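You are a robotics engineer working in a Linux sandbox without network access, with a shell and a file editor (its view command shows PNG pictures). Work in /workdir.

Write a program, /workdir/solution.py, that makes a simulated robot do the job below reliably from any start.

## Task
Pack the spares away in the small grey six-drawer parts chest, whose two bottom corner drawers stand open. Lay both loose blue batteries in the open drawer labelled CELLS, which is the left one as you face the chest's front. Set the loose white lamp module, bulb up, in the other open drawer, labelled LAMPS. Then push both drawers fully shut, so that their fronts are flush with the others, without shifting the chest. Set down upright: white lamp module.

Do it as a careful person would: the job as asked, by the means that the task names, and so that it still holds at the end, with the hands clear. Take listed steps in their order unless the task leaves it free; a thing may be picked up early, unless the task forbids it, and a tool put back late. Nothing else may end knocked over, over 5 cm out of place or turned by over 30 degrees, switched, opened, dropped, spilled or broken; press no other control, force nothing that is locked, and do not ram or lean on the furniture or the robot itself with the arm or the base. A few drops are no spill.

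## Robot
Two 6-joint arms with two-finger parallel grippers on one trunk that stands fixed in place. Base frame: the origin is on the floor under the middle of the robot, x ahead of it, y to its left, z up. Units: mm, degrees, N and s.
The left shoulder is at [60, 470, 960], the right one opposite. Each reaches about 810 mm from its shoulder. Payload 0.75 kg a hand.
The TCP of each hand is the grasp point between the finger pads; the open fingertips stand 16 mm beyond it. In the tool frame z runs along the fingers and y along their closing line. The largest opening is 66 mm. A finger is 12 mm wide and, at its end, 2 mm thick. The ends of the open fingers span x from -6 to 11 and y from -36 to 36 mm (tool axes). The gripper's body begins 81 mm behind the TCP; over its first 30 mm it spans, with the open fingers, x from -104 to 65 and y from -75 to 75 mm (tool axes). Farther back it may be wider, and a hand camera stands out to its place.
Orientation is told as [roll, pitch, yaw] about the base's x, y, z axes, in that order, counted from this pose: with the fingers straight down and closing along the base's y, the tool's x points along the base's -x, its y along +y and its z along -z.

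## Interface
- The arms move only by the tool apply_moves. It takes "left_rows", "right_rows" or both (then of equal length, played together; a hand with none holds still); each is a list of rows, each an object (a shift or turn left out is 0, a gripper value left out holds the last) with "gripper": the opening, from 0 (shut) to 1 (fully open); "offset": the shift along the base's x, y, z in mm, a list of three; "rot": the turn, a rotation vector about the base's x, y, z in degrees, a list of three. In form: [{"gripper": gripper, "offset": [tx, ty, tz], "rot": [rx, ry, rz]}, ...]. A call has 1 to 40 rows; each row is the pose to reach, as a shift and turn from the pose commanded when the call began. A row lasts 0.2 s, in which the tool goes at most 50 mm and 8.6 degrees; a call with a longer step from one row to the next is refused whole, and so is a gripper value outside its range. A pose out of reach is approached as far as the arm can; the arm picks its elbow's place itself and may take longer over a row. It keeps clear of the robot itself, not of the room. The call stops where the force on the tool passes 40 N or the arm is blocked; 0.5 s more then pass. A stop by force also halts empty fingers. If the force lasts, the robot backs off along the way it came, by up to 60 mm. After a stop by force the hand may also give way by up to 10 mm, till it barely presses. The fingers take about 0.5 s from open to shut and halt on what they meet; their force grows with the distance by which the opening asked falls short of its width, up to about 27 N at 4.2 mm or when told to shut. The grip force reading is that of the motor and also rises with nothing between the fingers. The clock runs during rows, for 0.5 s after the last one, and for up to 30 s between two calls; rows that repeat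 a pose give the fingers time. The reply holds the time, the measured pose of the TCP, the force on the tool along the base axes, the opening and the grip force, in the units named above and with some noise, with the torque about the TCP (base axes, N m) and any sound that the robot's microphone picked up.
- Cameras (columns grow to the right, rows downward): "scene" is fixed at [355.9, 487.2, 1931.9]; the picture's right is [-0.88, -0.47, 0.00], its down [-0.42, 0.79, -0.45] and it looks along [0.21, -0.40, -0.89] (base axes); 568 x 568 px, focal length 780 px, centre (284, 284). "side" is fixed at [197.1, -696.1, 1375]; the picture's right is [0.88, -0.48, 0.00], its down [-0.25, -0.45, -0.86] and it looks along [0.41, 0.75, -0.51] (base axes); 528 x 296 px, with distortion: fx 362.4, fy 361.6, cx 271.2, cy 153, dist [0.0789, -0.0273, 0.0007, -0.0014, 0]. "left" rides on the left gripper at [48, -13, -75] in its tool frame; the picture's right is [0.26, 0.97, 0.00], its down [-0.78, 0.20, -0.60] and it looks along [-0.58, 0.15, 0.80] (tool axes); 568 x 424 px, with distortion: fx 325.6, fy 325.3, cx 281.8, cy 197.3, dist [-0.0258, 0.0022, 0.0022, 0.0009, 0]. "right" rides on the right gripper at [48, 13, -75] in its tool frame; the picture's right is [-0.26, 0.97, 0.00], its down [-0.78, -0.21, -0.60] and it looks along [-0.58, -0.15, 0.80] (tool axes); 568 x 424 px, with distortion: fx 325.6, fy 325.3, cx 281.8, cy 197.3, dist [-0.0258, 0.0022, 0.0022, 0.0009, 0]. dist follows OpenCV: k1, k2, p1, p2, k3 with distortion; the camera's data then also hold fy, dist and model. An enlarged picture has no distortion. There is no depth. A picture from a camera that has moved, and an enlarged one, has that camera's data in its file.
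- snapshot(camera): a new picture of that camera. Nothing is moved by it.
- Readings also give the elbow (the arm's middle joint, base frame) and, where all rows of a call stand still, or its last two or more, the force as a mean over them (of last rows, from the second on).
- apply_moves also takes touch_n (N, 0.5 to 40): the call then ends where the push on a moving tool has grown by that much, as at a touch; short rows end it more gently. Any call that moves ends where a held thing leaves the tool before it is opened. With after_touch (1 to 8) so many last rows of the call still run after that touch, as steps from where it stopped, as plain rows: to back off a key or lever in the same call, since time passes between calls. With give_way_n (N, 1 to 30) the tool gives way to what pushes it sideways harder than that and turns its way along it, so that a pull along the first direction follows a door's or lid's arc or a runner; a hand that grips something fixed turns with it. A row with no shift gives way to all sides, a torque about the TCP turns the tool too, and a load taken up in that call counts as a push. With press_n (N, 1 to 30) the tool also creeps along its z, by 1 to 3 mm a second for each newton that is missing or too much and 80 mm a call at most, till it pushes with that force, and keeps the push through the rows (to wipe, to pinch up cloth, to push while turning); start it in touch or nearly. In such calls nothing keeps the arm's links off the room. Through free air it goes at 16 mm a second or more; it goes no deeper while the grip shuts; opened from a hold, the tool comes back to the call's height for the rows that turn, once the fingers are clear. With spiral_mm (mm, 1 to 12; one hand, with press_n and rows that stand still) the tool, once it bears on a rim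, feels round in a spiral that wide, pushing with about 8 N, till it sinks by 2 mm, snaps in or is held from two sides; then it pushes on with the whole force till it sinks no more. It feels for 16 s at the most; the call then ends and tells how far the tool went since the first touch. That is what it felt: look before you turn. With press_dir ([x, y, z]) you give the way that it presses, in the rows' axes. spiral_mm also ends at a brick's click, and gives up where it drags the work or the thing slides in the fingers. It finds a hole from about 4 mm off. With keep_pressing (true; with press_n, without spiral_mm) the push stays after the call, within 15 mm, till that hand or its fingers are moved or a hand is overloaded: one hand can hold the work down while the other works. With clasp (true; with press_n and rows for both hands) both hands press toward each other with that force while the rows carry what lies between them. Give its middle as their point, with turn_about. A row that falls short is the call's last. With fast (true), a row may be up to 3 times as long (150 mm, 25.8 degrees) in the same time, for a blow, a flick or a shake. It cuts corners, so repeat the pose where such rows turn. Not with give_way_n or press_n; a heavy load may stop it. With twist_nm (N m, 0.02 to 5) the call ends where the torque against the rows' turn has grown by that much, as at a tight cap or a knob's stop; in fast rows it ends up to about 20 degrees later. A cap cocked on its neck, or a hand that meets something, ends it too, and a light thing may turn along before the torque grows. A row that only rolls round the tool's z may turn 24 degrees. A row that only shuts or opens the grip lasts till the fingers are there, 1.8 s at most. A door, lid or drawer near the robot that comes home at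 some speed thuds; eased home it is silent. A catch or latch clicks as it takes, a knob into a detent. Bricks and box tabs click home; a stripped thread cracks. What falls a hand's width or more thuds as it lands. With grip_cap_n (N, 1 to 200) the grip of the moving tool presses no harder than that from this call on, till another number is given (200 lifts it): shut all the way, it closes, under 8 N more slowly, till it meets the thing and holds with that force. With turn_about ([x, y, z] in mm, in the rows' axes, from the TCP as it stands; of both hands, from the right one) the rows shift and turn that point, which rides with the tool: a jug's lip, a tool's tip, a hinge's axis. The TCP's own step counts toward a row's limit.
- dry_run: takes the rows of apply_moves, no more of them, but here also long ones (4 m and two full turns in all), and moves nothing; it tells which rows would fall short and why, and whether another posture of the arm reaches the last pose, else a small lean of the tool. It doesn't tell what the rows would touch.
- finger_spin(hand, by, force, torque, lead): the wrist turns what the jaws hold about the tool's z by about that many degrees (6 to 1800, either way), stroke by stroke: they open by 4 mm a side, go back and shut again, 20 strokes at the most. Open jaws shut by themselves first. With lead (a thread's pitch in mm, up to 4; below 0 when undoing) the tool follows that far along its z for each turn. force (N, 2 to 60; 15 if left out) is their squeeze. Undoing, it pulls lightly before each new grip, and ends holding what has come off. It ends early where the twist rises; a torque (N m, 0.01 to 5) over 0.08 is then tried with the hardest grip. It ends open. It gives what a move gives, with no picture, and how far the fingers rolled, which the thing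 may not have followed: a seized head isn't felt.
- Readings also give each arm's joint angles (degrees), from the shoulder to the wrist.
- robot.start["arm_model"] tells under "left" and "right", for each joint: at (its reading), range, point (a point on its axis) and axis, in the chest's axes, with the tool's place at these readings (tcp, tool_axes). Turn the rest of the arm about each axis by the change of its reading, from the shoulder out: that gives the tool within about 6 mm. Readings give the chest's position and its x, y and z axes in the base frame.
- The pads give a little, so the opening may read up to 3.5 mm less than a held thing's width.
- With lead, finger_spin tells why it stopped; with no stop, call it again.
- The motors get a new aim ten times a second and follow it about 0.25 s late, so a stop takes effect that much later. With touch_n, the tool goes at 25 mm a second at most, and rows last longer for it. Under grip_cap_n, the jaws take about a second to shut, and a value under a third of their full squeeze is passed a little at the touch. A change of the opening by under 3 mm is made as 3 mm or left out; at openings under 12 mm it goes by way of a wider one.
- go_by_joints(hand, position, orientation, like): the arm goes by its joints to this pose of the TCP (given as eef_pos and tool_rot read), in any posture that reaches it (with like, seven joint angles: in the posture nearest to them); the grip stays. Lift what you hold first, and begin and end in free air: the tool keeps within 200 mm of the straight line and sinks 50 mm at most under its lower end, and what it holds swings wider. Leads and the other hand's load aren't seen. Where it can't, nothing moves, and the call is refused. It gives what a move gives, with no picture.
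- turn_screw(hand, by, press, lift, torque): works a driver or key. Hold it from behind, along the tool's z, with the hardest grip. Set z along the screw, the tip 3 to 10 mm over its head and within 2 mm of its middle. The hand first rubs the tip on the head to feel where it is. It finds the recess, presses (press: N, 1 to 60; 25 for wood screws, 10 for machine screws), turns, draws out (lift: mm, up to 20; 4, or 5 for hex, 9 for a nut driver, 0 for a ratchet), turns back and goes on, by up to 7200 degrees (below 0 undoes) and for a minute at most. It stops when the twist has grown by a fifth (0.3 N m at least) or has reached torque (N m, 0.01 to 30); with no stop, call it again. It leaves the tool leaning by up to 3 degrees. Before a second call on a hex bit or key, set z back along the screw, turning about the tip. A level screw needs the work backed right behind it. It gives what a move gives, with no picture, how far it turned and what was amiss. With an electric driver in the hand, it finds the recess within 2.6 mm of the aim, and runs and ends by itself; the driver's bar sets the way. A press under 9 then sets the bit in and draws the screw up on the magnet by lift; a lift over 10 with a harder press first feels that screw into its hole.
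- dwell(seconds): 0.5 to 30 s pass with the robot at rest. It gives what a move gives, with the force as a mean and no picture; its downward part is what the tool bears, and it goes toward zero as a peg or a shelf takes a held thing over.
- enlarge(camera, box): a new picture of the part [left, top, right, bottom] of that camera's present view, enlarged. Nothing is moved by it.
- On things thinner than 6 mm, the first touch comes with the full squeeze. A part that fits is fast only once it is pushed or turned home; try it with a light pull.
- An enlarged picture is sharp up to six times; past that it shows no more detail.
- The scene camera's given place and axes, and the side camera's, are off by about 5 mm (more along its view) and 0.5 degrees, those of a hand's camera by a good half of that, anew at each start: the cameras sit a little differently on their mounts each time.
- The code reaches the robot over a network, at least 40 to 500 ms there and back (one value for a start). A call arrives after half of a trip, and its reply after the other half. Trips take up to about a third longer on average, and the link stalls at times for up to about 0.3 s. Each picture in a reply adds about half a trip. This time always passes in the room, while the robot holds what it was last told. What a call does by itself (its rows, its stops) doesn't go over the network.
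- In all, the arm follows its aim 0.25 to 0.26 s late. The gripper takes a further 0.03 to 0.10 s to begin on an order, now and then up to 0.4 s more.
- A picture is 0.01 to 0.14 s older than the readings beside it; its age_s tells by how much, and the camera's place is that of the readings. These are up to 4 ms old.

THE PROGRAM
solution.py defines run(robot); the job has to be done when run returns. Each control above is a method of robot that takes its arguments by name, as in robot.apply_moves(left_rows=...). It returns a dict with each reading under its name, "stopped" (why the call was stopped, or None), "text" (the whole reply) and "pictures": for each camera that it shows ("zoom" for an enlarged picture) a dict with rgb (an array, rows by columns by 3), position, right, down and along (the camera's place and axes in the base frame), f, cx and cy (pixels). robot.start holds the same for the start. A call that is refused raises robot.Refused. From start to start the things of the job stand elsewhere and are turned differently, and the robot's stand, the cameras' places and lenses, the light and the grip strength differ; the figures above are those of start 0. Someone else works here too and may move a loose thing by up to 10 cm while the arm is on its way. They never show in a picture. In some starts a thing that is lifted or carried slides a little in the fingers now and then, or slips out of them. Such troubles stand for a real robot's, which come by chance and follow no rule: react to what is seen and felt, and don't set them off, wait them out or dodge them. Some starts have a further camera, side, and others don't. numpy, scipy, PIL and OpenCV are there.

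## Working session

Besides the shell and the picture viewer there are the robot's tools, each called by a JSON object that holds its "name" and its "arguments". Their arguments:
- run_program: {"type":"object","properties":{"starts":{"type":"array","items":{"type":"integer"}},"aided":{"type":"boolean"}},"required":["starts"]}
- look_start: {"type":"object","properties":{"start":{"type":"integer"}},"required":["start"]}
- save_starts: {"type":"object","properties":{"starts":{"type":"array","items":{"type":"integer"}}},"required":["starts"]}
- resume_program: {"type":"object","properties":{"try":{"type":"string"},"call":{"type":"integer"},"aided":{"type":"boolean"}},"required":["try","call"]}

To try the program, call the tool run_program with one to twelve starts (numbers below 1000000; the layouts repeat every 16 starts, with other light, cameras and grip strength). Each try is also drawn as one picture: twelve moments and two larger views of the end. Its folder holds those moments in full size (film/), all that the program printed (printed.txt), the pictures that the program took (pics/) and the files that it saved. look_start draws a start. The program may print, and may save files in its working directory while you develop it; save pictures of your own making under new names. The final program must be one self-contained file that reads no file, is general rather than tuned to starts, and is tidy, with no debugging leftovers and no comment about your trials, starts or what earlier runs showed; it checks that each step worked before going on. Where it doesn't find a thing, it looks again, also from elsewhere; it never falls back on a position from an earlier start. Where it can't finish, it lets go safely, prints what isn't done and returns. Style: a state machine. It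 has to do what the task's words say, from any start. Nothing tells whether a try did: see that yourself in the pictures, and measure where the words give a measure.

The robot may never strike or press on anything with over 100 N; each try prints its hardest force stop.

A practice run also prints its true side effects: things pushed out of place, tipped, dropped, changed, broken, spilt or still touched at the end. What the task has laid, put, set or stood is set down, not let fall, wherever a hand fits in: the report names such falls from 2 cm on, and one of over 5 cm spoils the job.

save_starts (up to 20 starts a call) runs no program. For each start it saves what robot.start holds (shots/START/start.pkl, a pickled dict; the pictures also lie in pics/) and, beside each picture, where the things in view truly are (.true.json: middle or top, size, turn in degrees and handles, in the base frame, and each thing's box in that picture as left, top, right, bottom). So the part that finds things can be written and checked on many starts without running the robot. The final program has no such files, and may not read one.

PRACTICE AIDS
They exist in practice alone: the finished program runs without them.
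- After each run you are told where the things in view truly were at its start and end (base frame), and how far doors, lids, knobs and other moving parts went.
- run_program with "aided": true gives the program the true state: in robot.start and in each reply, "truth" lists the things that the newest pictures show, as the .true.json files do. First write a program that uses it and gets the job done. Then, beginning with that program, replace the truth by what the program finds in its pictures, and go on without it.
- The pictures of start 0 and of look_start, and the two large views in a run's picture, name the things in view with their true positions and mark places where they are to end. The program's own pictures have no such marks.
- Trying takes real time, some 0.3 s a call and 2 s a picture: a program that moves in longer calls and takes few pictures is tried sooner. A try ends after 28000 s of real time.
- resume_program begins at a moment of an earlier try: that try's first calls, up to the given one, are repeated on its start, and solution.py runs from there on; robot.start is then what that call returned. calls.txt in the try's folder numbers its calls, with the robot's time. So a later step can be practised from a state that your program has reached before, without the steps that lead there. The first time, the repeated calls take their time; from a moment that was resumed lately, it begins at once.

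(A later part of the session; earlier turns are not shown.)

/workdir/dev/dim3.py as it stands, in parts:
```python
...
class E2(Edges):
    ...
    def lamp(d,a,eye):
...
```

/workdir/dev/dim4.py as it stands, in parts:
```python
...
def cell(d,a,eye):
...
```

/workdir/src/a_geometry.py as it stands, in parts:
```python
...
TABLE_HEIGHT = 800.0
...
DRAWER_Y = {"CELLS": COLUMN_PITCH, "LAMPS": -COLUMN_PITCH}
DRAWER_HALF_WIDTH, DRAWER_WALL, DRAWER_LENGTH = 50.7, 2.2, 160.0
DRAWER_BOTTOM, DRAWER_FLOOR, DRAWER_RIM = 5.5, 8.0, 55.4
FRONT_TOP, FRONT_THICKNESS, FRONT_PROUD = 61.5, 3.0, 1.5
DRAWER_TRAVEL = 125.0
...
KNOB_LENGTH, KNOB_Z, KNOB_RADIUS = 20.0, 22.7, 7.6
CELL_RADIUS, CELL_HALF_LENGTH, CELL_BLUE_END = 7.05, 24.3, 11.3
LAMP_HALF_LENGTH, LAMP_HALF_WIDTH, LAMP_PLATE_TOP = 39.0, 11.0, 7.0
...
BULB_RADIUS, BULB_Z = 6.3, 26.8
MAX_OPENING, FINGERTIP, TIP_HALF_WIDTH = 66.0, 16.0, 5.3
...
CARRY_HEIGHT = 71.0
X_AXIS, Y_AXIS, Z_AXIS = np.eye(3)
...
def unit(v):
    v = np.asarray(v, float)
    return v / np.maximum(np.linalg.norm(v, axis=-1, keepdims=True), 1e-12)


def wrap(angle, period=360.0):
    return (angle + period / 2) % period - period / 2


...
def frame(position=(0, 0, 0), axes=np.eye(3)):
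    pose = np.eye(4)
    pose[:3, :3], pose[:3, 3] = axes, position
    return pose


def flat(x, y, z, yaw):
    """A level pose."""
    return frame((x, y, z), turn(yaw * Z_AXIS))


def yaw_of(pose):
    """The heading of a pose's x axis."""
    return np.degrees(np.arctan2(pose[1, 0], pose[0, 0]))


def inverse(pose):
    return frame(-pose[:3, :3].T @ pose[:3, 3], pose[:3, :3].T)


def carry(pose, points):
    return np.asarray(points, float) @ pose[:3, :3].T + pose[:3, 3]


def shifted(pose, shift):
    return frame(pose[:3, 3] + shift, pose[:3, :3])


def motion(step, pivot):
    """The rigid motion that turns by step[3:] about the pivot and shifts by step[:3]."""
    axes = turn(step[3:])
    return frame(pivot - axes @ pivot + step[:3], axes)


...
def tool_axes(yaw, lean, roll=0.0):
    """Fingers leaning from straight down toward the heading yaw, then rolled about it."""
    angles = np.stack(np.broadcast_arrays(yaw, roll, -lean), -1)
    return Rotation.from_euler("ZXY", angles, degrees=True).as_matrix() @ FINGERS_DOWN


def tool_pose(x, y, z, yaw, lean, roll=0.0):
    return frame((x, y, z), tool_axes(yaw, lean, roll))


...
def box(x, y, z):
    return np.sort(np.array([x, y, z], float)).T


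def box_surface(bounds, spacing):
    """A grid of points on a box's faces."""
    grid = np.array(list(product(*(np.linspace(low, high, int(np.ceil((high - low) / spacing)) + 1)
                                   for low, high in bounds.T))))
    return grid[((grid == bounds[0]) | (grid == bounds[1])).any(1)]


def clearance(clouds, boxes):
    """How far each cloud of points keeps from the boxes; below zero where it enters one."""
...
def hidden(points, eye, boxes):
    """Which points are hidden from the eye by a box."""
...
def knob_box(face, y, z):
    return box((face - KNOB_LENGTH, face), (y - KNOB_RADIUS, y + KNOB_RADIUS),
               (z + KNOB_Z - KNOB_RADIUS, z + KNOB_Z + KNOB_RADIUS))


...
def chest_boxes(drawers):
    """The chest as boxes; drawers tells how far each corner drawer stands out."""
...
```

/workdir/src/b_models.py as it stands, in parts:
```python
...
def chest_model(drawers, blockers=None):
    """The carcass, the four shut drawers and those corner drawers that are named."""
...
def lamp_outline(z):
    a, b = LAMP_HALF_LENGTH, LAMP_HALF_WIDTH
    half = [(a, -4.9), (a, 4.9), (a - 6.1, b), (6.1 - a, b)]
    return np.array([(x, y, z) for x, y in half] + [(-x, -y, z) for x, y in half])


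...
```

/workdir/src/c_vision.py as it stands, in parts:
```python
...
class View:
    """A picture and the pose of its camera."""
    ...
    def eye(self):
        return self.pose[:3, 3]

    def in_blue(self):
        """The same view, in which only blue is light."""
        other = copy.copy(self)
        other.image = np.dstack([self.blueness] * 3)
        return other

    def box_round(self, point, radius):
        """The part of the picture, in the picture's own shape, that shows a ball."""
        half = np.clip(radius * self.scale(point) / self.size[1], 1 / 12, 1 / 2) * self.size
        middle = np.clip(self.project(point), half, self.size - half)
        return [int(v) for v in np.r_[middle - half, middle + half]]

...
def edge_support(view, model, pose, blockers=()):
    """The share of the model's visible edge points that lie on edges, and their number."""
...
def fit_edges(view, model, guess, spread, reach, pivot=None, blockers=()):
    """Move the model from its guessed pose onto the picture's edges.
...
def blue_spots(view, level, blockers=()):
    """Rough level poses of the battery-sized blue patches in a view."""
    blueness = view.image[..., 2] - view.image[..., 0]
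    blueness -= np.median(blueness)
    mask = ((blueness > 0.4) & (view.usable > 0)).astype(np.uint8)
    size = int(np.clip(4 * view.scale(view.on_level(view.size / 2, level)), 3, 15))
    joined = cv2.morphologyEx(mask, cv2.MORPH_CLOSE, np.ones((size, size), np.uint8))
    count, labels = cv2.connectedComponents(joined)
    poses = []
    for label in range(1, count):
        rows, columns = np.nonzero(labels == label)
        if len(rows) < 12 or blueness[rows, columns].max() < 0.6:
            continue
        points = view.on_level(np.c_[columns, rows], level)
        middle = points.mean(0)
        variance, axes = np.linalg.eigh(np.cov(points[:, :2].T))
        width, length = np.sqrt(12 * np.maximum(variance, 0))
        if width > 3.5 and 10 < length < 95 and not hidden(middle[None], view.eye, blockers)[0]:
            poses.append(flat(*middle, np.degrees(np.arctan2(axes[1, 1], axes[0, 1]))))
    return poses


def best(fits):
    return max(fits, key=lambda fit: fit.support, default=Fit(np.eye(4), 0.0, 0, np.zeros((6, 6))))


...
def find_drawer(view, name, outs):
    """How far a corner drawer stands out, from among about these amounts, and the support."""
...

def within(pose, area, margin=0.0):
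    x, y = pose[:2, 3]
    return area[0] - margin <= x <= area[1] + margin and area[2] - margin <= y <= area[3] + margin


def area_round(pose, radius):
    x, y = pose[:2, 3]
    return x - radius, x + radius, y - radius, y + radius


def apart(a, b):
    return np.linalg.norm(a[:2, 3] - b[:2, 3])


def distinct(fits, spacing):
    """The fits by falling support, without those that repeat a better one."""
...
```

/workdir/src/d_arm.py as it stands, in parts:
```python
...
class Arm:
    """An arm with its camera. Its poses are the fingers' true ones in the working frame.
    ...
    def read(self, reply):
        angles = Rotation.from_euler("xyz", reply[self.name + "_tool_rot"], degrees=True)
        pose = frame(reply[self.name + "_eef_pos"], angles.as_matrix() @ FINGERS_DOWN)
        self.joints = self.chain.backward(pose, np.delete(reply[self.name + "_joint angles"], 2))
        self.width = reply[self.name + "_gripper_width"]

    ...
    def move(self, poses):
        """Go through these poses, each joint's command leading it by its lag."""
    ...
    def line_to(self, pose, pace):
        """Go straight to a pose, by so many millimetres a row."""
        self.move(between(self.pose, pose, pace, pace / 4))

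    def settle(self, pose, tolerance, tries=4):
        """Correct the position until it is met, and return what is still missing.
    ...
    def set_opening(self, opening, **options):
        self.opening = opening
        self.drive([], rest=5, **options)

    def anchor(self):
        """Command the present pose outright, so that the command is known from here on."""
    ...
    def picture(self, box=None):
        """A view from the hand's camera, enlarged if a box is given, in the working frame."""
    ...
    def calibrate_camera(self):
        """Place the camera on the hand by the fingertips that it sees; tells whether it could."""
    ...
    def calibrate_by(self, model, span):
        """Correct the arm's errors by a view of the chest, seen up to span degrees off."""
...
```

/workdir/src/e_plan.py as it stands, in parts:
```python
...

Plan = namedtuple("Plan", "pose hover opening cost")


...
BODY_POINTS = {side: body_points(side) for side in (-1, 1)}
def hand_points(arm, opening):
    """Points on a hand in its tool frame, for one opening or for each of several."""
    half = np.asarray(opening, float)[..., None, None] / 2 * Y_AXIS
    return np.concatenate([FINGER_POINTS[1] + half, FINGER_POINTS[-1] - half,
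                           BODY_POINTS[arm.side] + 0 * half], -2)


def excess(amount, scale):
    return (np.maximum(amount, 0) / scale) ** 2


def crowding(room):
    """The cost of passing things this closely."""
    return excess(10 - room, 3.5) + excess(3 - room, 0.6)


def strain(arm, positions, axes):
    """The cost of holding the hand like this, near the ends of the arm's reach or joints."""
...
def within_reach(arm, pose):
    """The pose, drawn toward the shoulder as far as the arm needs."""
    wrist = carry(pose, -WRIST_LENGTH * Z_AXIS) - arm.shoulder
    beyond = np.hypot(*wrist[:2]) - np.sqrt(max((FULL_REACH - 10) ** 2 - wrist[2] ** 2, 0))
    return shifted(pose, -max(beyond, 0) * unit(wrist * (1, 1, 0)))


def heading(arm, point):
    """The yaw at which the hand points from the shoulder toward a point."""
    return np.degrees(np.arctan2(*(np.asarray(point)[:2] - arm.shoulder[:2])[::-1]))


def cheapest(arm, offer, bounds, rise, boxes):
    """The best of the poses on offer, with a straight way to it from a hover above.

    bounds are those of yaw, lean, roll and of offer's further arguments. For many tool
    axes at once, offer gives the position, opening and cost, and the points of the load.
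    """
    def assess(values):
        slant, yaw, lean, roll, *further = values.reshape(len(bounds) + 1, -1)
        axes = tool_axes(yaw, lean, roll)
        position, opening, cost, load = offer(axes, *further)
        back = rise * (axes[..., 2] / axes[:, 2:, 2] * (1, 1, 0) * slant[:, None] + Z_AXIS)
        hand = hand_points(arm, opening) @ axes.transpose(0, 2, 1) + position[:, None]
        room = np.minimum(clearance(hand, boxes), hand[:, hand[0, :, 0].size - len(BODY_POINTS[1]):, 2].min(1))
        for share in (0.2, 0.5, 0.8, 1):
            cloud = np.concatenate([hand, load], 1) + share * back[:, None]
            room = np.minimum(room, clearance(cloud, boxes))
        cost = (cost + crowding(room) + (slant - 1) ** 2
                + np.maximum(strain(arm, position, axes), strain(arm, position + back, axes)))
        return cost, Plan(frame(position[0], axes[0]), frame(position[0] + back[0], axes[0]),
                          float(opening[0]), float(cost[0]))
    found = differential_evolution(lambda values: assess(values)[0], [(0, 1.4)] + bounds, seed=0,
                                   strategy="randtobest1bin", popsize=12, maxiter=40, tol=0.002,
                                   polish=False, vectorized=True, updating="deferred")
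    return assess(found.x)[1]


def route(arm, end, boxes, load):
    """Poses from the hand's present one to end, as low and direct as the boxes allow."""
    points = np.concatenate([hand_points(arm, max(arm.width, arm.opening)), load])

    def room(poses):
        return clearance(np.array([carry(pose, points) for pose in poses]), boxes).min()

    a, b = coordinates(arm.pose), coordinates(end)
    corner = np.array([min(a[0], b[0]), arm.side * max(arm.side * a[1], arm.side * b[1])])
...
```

```bash
cd /workdir; python3 - <<'E'
p='/workdir/src/e_plan.py'; s=open(p).read()
a=s.index("def cheapest("); b=s.index("def route(")
s=s[:a]+'''def turned(points, axes):
    """Points of the tool frame along the working frame's axes, for each of the tool axes."""
    return points @ axes.transpose(0, 2, 1)


def tip_corners(opening):
    """The corners of both fingertips in the tool frame, for each of several openings."""
    corners = np.array([(x, y, FINGERTIP) for x in (-TIP_HALF_WIDTH, TIP_HALF_WIDTH) for y in (-2, 2)])
    return corners + np.sign(corners) * Y_AXIS * opening[:, None, None] / 2


def cheapest(arm, offer, bounds, rise, boxes):
    """The best of the poses on offer, with a straight way to it from a hover above it.

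    bounds are those of yaw, lean, roll and of offer's further arguments. For many tool
    axes at once, offer gives the position, opening and cost, and the points of the load.
    """
    def assess(values):
        slant, yaw, lean, roll, *further = values.reshape(len(bounds) + 1, -1)
        axes = tool_axes(yaw, lean, roll)
        position, opening, cost, load = offer(axes, yaw, lean, *further)
        back = rise * (axes[..., 2] / axes[:, 2:, 2] * (1, 1, 0) * slant[:, None] + Z_AXIS)
        hand = turned(hand_points(arm, opening), axes) + position[:, None]
        body_height = hand[:, -len(BODY_POINTS[1]):, 2].min(1)
        room = np.minimum(clearance(hand, boxes), body_height - 2 * CELL_RADIUS)
        both = np.concatenate([hand, np.broadcast_to(load, (len(hand), *load.shape[-2:]))], 1)
        for share in (0.25, 0.5, 0.75, 1):
            room = np.minimum(room, clearance(both + share * back[:, None], boxes))
        cost = (cost + crowding(room) + (slant - 1) ** 2
                + np.maximum(strain(arm, position, axes), strain(arm, position + back, axes)))
        return cost, Plan(frame(position[0], axes[0]), frame(position[0] + back[0], axes[0]),
                          float(opening[0]), float(cost[0]))
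    found = differential_evolution(lambda values: assess(values)[0], [(0, 1.4)] + bounds, seed=0,
                                   strategy="randtobest1bin", popsize=12, maxiter=45, tol=0.01,
                                   polish=False, vectorized=True, updating="deferred")
    return assess(found.x)[1]


def drawer_angles(arm, name):
    """The yaw and lean with which the hand reaches best into a drawer."""
    tips = np.array([-50, DRAWER_Y[name], DRAWER_FLOOR])
    yaw, lean = 0.35 * heading(arm, tips), np.arange(18.0, 36.0)
    axes = tool_axes(yaw, lean)
    cost = strain(arm, tips - FINGERTIP * axes[..., 2], axes) + excess(lean - 18, 8)
    return yaw, lean[cost.argmin()]


def plan_cell_grasp(arm, cell, boxes, by_ends):
    """Take a battery across its middle, or else by its two ends."""
    axis, centre = cell[:3, 0], cell[:3, 3]
    later_lean = drawer_angles(arm, "CELLS")[1]

    def offer(axes, yaw, lean, along):
        closing = axes[..., 1]
        skew = np.arcsin(np.minimum(np.abs(closing @ axis), 1))
        if by_ends:
            opening = np.full(len(axes), MAX_OPENING)
            cost, down = excess(90 - np.degrees(skew), 5) + along ** 2, -Z_AXIS
        else:
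            opening = np.minimum(2 * CELL_RADIUS / np.cos(skew) + 22 * np.tan(skew) + 13, MAX_OPENING)
            cost = excess(np.degrees(skew), 14) + (along / 6) ** 2 + ((lean - later_lean) / 12) ** 2
            down = unit(np.cross(axis, closing))
        lowest = (turned(tip_corners(opening), axes) - FINGERTIP * axes[:, None, :, 2])[..., 2].min(1)
        beyond = (CELL_RADIUS - TIP_GAP + lowest) / -axes[:, 2, 2]
        hold = (beyond * np.abs((axes[..., 2] * down).sum(1))
                + TIP_HALF_WIDTH * np.abs((axes[..., 0] * down).sum(1)))
        position = centre + along[:, None] * axis + (beyond - FINGERTIP)[:, None] * axes[..., 2]
        unseen = hidden(position + axes @ arm.mount[:3, 3], centre + CELL_RADIUS * Z_AXIS, boxes)
        cost = cost + excess(CELL_RADIUS - TIP_GAP - hold, 1.2) + 4 * unseen
        return position, opening, cost, carry(cell, CELL_POINTS)

    ahead = heading(arm, centre)
    square = ahead + wrap(yaw_of(cell) + 90 * by_ends - ahead, 180)
    return min((cheapest(arm, offer, [(yaw - 45, yaw + 45), (5, 48), (-14, 14), (-9, 9)],
                         CARRY_HEIGHT, boxes)
                for yaw in (square, square - 180, square + 180) if abs(yaw - ahead) < 135),
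               key=lambda plan: plan.cost)


def plan_lamp_grasp(arm, lamp, boxes):
    """Take the lamp module by its socket, leaning as the hand will in the drawer."""
    later_yaw, later_lean = drawer_angles(arm, "LAMPS")

    def offer(axes, yaw, lean):
        forward = -unit(axes[..., 0] * (1, 1, 0))
        corner = FINGERTIP * axes[..., 2] + TIP_HALF_WIDTH * axes[..., 0]
        position = lamp[:3, 3] + LAMP_GRIP_Z * Z_AXIS - 1.5 * forward - corner
        crosswise = np.abs(wrap(yaw_of(lamp) - yaw + later_yaw, 180))
        unseen = hidden(position + axes @ arm.mount[:3, 3], lamp[:3, 3] + LAMP_GRIP_Z * Z_AXIS, boxes)
        cost = ((lean - later_lean) / 4) ** 2 + (crosswise / 55) ** 2 + 4 * unseen
        return position, np.full(len(axes), 32.0), cost, carry(lamp, LAMP_POINTS)

    ahead = heading(arm, lamp[:3, 3])
    return cheapest(arm, offer, [(ahead - 90, ahead + 90), (12, 42), (0, 0)], CARRY_HEIGHT, boxes)


def plan_release(arm, spare, held, area, level, boxes, neighbours, wish):
    """Set the held spare down within an area; wish prices its x, y and yaw there."""
    outline = carry(held, spare.points)

    def offer(axes, yaw, lean, x, y):
        opening = np.full(len(axes), min(arm.width + RELEASE_OPENING, MAX_OPENING))
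        load, middle, attitude = turned(outline, axes), axes @ held[:3, 3], axes @ held[:3, :3]
        lowest = np.minimum(load[..., 2].min(1), turned(tip_corners(opening), axes)[..., 2].min(1))
        position = np.c_[x - middle[:, 0], y - middle[:, 1], level + RELEASE_GAP - lowest]
        load = load + position[:, None]
        fall = (position + middle)[:, 2] - spare.height - level - RELEASE_GAP
        tilt = np.degrees(np.arccos(np.minimum(attitude[:, 2, 2], 1))) * spare.upright
        near = np.concatenate([turned(hand_points(arm, opening), axes) + position[:, None], load], 1)
        cost = (excess(fall, 3.5) + excess(tilt, 4) + crowding(clearance(load, boxes) + 2)
                + excess(6 - clearance(near, neighbours), 3.5)
                + wish(x, y, np.degrees(np.arctan2(attitude[:, 1, 0], attitude[:, 0, 0]))))
        return position, opening, cost, load

    ahead = heading(arm, (np.mean(area[:2]), np.mean(area[2:])))
    yaws = (-40, 40) if level else (ahead - 100, ahead + 100)
    return cheapest(arm, offer, [yaws, (5, 48), (-18, 18), area[:2], area[2:]],
                    CARRY_HEIGHT - level, boxes)


def plan_push(arm, name, drawers):
    """The fingertips on the front of a drawer that is shut, on both sides of its knob."""
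    others = {other: out for other, out in drawers.items() if other != name}
    boxes = chest_boxes(others) + [knob_box(-FRONT_PROUD, DRAWER_Y[name], 0)]

    def offer(axes, yaw, lean):
        opening = np.full(len(axes), 40.0)
        position = np.array([0, DRAWER_Y[name], KNOB_Z + 3]) - FINGERTIP * axes[..., 2]
        position[:, 0] = -FRONT_PROUD - turned(tip_corners(opening), axes)[..., 0].max(1)
        return position, opening, (yaw / 20) ** 2 + ((lean - 42) / 12) ** 2, np.zeros((0, 3))

    return cheapest(arm, offer, [(-30, 30), (28, 55), (0, 0)], 60, boxes)


'''+s[b:]
s=s.replace('''Plan = namedtuple("Plan", "pose hover opening cost")
''','''TIP_GAP, LAMP_GRIP_Z = 1.8, 12.3
RELEASE_GAP, RELEASE_OPENING = 1.0, 9.0
COST_LIMIT = 40.0

CELL_POINTS = np.array([(x, CELL_RADIUS * np.cos(angle), CELL_RADIUS * np.sin(angle))
                        for x in (-CELL_HALF_LENGTH, 0, CELL_HALF_LENGTH + 1)
                        for angle in np.radians(range(0, 360, 30))])
LAMP_POINTS = np.concatenate([lamp_outline(0), lamp_outline(0) * (0.4, 1, 1), lamp_outline(LAMP_PLATE_TOP),
                              box_surface(box((-6, 6), (-6, 6), (BULB_Z, BULB_Z + 6)), 12)])

Plan = namedtuple("Plan", "pose hover opening cost")
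''')
open(p,'w').write(s)

p='/workdir/src/c_vision.py'; s=open(p).read()
s=s.replace('''        middle = points.mean(0)
        variance, axes = np.linalg.eigh(np.cov(points[:, :2].T))
        width, length = np.sqrt(12 * np.maximum(variance, 0))
        if width > 3.5 and 10 < length < 95 and not hidden(middle[None], view.eye, blockers)[0]:
            poses.append(flat(*middle, np.degrees(np.arctan2(axes[1, 1], axes[0, 1]))))
    return poses
''','''        axes = np.linalg.eigh(np.cov(points[:, :2].T))[1]
        spread = (points - points.mean(0))[:, :2] @ axes
        width, length = np.sqrt(12) * spread.std(0)
        if width < 3.5 or not 10 < length < 110:
            continue
        parts = [points]
        for k in np.nonzero([width > 21, length > 50 or width > 21])[0]:
            parts += [points[spread[:, k] > 0], points[spread[:, k] <= 0]]
        for part in parts:
            x, y = np.linalg.eigh(np.cov(part[:, :2].T))[1][:, 1]
            poses.append(flat(*part.mean(0), np.degrees(np.arctan2(y, x))))
    return [pose for pose in poses if not hidden(pose[None, :3, 3], view.eye, blockers)[0]]
''').replace('''    """Rough level poses of the battery-sized blue patches in a view."""''','''    """Rough level poses of the blue patches in a view, and of the halves of large ones."""''')
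s=s.replace('''def within(pose''','''def find_held_cell(view, guess):
    """The fit of a battery between the fingers, from a view in the tool frame."""
    blue, scale = view.in_blue(), view.scale(guess[:3, 3])
    middle = (CELL_BLUE_END - CELL_HALF_LENGTH) / 2
    pivot, spread = 12 * Z_AXIS, (6, 2, 3, 6, 12, 6)
    fit = best(fit_edges(blue, sleeve_model, motion(np.array([0, 0, 0, 0, dip, 0]), pivot) @ guess @ end,
                         spread, reach * scale, pivot)
               for dip, reach, end in product((0, -20, 20), (3, 7), (np.eye(4), flat(0, 0, 0, 180))))
    fit = fit_edges(blue, sleeve_model, fit.pose, spread, scale, pivot)
    return fit._replace(pose=max((fit.pose, fit.pose @ flat(2 * middle, 0, 0, 180)),
                                 key=lambda end: edge_support(view, cap_model, end)[0]))


def find_held_lamp(view, guess):
    """The fit of the lamp module between the fingers, from a view in the tool frame."""
    scale, pivot, spread = view.scale(guess[:3, 3]), 12 * Z_AXIS, (4, 2, 4, 5, 10, 10)
    fit = best(fit_edges(view, lamp_model, motion(np.array([0, 0, 0, 0, dip, spin]), pivot) @ guess,
                         spread, reach * scale, pivot)
               for dip, spin, reach in product((0, -15, 15), (0, -15, 15), (2, 5)))
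    return fit_edges(view, lamp_model, fit.pose, spread, scale, pivot)


def within(pose''')
open(p,'w').write(s)
E
cat > src/f_job.py <<'E'
# ------------------------------------------------------------------ the job

Spare = namedtuple("Spare", "name drawer count area find find_held points height upright widths grip")

BATTERY = Spare("battery", "CELLS", 2, (-150, 250, -50, 540), find_cells, find_held_cell,
                CELL_POINTS, CELL_RADIUS, False, (8, 56), 200)
LAMP = Spare("lamp module", "LAMPS", 1, (-150, 165, -520, -150), find_lamps, find_held_lamp,
             LAMP_POINTS, 0.0, True, (6, 25), 14)

HINT, SURE = 0.35, 0.6
FLUSH = 0.8
ATTEMPTS = 9

# Poses of the left hand as x, y, z, yaw, lean; the right hand's are their mirror images.
PARK = (290, 400, 1020, 0, 0)
FINGER_VIEWS = [(-60, 290, 170, 0, 10), (-40, 380, 150, 20, 20), (-90, 240, 150, -20, 0)]
CHEST_VIEWS = [(-210, 108, 190, 0, 0), (-200, 150, 110, -15, 20), (-90, 270, 130, -50, 15),
               (-100, 108, 105, -10, 28)]
LOOKOUTS = [(-170, 290, 220, 0, -8), (-60, 340, 180, 0, 5), (-150, 390, 180, -40, 0),
            (-170, 210, 190, 30, 0), (-220, 70, 170, -10, 0)]
DRAWER_VIEWS = [(-100, 108, 105, -10, 25), (-110, 160, 125, -45, 8), (-130, 108, 150, 0, 0)]


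class State(Enum):
    PARK = auto()
    FIND_CHEST = auto()
    CHOOSE = auto()
    CALIBRATE = auto()
    FIND = auto()
    AIM = auto()
    GRIP = auto()
    CARRY = auto()
    SET_DOWN = auto()
    CHECK_DRAWER = auto()
    PUSH = auto()
    RECOVER = auto()
    FINISH = auto()
    DONE = auto()


class FixedCamera:
    """A camera of the room; its views lie in the working frame."""

    def __init__(self, robot, name):
        self.robot, self.name = robot, name
        self.lens = View(robot.start["pictures"][name])

    def view(self, point=None, radius=None):
        if point is None:
            view = View(self.robot.snapshot(camera=self.name)["pictures"][self.name])
        else:
            reply = self.robot.enlarge(camera=self.name, box=self.lens.box_round(point, radius))
            view = View(reply["pictures"]["zoom"])
        view.pose = self.lens.pose
        return view


def mirrored(arm, spot):
    x, y, z, yaw, lean = spot
    return tool_pose(x, arm.side * y, z, arm.side * yaw, lean)


def cell_boxes(cells):
    """Lying batteries as rows of small boxes."""
    return [np.array([point - CELL_RADIUS, point + CELL_RADIUS]) for cell in cells
            for point in carry(cell, np.outer((-19, -6, 6, 19), X_AXIS))]


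def drawer_area(name, out):
    return -out, 30, DRAWER_Y[name] - DRAWER_HALF_WIDTH, DRAWER_Y[name] + DRAWER_HALF_WIDTH


class Job:
    """The state machine: each state is the method of its name and returns the next state."""

    def __init__(self, robot):
        self.robot = robot
        self.arms = {"CELLS": Arm(robot, "left"), "LAMPS": Arm(robot, "right")}
        self.scene = FixedCamera(robot, "scene")
        self.drawers = {}
        self.stored = {"CELLS": [], "LAMPS": []}
        self.attempts = Counter()
        self.task, self.spare, self.arm = "start", BATTERY, self.arms["CELLS"]
        self.search = self.target = self.plan = self.held = None
        self.neighbours, self.by_ends, self.into_drawer = [], False, False

    def run(self):
        state = State.PARK
        while state is not State.DONE:
            try:
                state = getattr(self, state.name.lower())()
            except (Blocked, self.robot.Refused) as trouble:
                print(f"{state.name} was interrupted: {trouble}")
                self.attempts[self.task] += 1
                if state is State.FINISH:
                    state = State.DONE
                else:
                    state = State.RECOVER if self.attempts[self.task] < 2 * ATTEMPTS else State.FINISH
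        self.report()

    # -------------------------------------------------------------- helpers

    @property
    def boxes(self):
        return chest_boxes(self.drawers)

    def travel(self, pose):
        """Take the hand, and what it holds, round the chest to a pose."""
        load = np.zeros((0, 3)) if self.held is None else carry(self.held, self.spare.points)
        poses = route(self.arm, pose, self.boxes, load)
        self.arm.move(poses[::-(3 if self.held is None else 2)][::-1])

    def visit(self, spot):
        self.travel(within_reach(self.arm, mirrored(self.arm, spot)))

    def retire(self, arm):
        """Park an arm where it hides nothing."""
        self.arm, park = arm, arm.base @ mirrored(arm, PARK)
        if apart(arm.pose, park) > 40:
            self.travel(park)

    def spot(self, camera, area, level, most):
        """Up to so many spares in an area, each confirmed in an enlarged picture."""
        found = []
        for rough in self.spare.find(camera.view(), area, level, self.boxes):
            if rough.support > HINT and len(found) < most:
                near = area_round(rough.pose, 20)
                fits = self.spare.find(camera.view(rough.pose[:3, 3], 55), near, level, self.boxes)
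                found = distinct(found + [fit for fit in fits if fit.support > SURE], 9)
        return [fit.pose for fit in found]

    def searches(self):
        """The spares seen on the table, from one viewpoint after another."""
        area, missing = self.spare.area, self.spare.count - len(self.stored[self.spare.drawer])
        yield self.spot(self.scene, area, 0, missing)
        self.arm.opening = MAX_OPENING
        for lookout in LOOKOUTS:
            self.visit(lookout)
            yield self.spot(self.arm, area, 0, missing)
        self.retire(self.arm)
        for x, y in product(np.arange(area[0] + 70, area[1], 140), np.arange(area[2] + 70, area[3], 140)):
            tile = area_round(flat(x, y, 0, 0), 70)
            fits = self.spare.find(self.scene.view((x, y, 0), 130), tile, 0, self.boxes)
            yield [fit.pose for fit in fits if fit.support > SURE]

    def sight_target(self):
        """See the target again with the hand's camera; tells whether it is still there."""
        view = self.arm.view(self.target[:3, 3], 65)
        fits = self.spare.find(view, area_round(self.target, 45), 0, self.boxes)
        return self.take_aim([fit.pose for fit in fits if fit.support > SURE - 0.1])

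    def take_aim(self, poses):
        """Make the nearest of these spares the target, if there is one."""
        if poses:
            last = self.arm.pose if self.target is None else self.target
            self.target, *others = sorted(poses, key=lambda pose: apart(pose, last))
            self.neighbours = [] if self.spare.upright else cell_boxes(others)
        return bool(poses)

    def plan_grasp(self):
        boxes = self.boxes + self.neighbours
        if self.spare is LAMP:
            self.plan, self.by_ends = plan_lamp_grasp(self.arm, self.target, boxes), False
            return
        self.plan, self.by_ends = plan_cell_grasp(self.arm, self.target, boxes, False), False
        if self.plan.cost > 12:
            other = plan_cell_grasp(self.arm, self.target, boxes, True)
            if other.cost + 8 < self.plan.cost:
                self.plan, self.by_ends = other, True

    def follow_target(self, before):
        """Shift the plan with the target; tells whether it moved little enough for that."""
        shift = self.target[:3, 3] - before[:3, 3]
        self.plan = self.plan._replace(pose=shifted(self.plan.pose, shift),
                                       hover=shifted(self.plan.hover, shift))
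        return np.linalg.norm(shift) < 7 and abs(wrap(yaw_of(self.target) - yaw_of(before), 180)) < 7

    def holding(self):
        return self.arm.opening == 0 and self.spare.widths[0] < self.arm.width < self.spare.widths[1]

    def sight_held(self):
        """Measure how the spare sits between the fingers; returns how far it has slid."""
        view = self.arm.view(carry(self.arm.pose, self.held[:3, 3]), 50)
        view.pose = self.arm.mount
        fit, before = self.spare.find_held(view, self.held), carry(self.held, self.spare.points)
        if fit.support > 0.5:
            self.held = fit.pose
        after = carry(self.held, self.spare.points)
        return np.linalg.norm(before[:, None] - after, axis=2).min(1).max()

    def plan_destination(self):
        """Plan the release in the drawer, or else on the table for a better grasp."""
        name, arm = self.spare.drawer, self.arm
        y, inside = DRAWER_Y[name], self.stored[name]
        self.into_drawer = not self.by_ends and self.attempts[self.task] <= ATTEMPTS
        if self.into_drawer:
            aside = 22 * (len(inside) + 1 < self.spare.count)
            self.plan = plan_release(
                arm, self.spare, self.held, (-85, -28, y - 30, y + 30), DRAWER_FLOOR, self.boxes,
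                cell_boxes(inside), lambda x, at, yaw: excess(at - y + aside, 14) * bool(aside))
            self.into_drawer = self.plan.cost < COST_LIMIT
        if not self.into_drawer:
            area = (-80, -30, *sorted((230 * arm.side, 400 * arm.side)))
            loose = [pose for pose in self.spot(self.scene, self.spare.area, 0, self.spare.count - 1)]
            self.plan = plan_release(
                arm, self.spare, self.held, area, 0, self.boxes + cell_boxes(loose), [],
                lambda x, at, yaw: (wrap(yaw - heading(arm, (-55, 320 * arm.side)), 180) / 35) ** 2)

    def descend(self):
        """Go from the hover to the planned pose, correcting the errors on the way."""
        pose, hover = self.plan.pose, self.plan.hover
        self.arm.line_to(shifted(pose, 0.15 * (hover - pose)[:3, 3]), 8)
        self.arm.line_to(pose, 4)
        return self.arm.settle(pose, 1.6)

    # -------------------------------------------------------------- states

    def park(self):
        for arm in self.arms.values():
            arm.line_to(mirrored(arm, PARK), 35)
            arm.anchor()
        return State.FIND_CHEST

    def find_chest(self):
        cameras = [self.scene] * 2 + [FixedCamera(self.robot, name) for name in ("side",)
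                                      if name in self.robot.start["pictures"]]
        for camera in cameras + list(self.arms.values()):
            view = camera.view()
            fit = find_chest(view)
            if fit.support > 0.45:
                break
        else:
            return State.FINISH
        base = inverse(flat(*fit.pose[:2, 3], TABLE_HEIGHT, yaw_of(fit.pose)))
        for arm in self.arms.values():
            arm.base = base
        self.scene.lens.pose = (inverse(fit.pose) if camera is self.scene else base) @ self.scene.lens.pose
        view.pose = inverse(fit.pose) @ view.pose
        for name in DRAWER_Y:
            out, support = find_drawer(view, name, np.arange(0, DRAWER_TRAVEL, 1.5))
            self.drawers[name] = out if support > 0.4 else DRAWER_TRAVEL
        return State.CHOOSE

    def choose(self):
        """Take up the first part of the job that is still to do."""
        tasks = [(spare.name, spare) for spare in (BATTERY, LAMP)
                 if len(self.stored[spare.drawer]) < spare.count]
        tasks += [(spare.drawer, spare) for spare in (LAMP, BATTERY) if self.drawers[spare.drawer] > FLUSH]
        tasks = [task for task in tasks if self.attempts[task[0]] < ATTEMPTS]
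        if not tasks:
            return State.FINISH
        arm = self.arms[tasks[0][1].drawer]
        if arm is not self.arm:
            self.retire(self.arm)
        (self.task, self.spare), self.arm = tasks[0], arm
        self.search = self.target = None
        if len(arm.sightings) < 3:
            return State.CALIBRATE
        return State.PUSH if self.task in DRAWER_Y else State.FIND

    def calibrate(self):
        arm = self.arm
        for spot in FINGER_VIEWS:
            self.visit(spot)
            if arm.calibrate_camera().support > 0.6:
                break
        for spot in CHEST_VIEWS:
            self.visit(spot)
            arm.calibrate_by(chest_model(self.drawers), 3 if arm.sightings else 9)
            if not arm.sightings:
                break
        if len(arm.sightings) < 3:
            self.attempts[self.task] += 3
        return State.CHOOSE

    def find(self):
        self.search = self.search or self.searches()
        for poses in self.search:
            if self.take_aim(poses):
                return State.AIM
        self.attempts[self.task] += 4
        return State.CHECK_DRAWER

    def aim(self):
        """Hover over the target and see exactly where it lies."""
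        self.attempts[self.task] += 0.5
        if self.attempts[self.task] >= ATTEMPTS:
            return State.CHOOSE
        self.plan_grasp()
        if self.plan.cost > COST_LIMIT:
            return State.FIND
        self.travel(self.plan.hover)
        self.arm.set_opening(MAX_OPENING)
        before = self.target
        if self.sight_target():
            return State.GRIP if self.follow_target(before) else State.AIM
        return State.AIM if self.take_aim(self.spot(self.arm, self.spare.area, 0, 1)) else State.FIND

    def grip(self):
        arm, before = self.arm, self.target
        arm.line_to(shifted(self.plan.pose, 0.45 * (self.plan.hover - self.plan.pose)[:3, 3]), 8)
        return State.CARRY

E
echo
```

```text
(no output)
```

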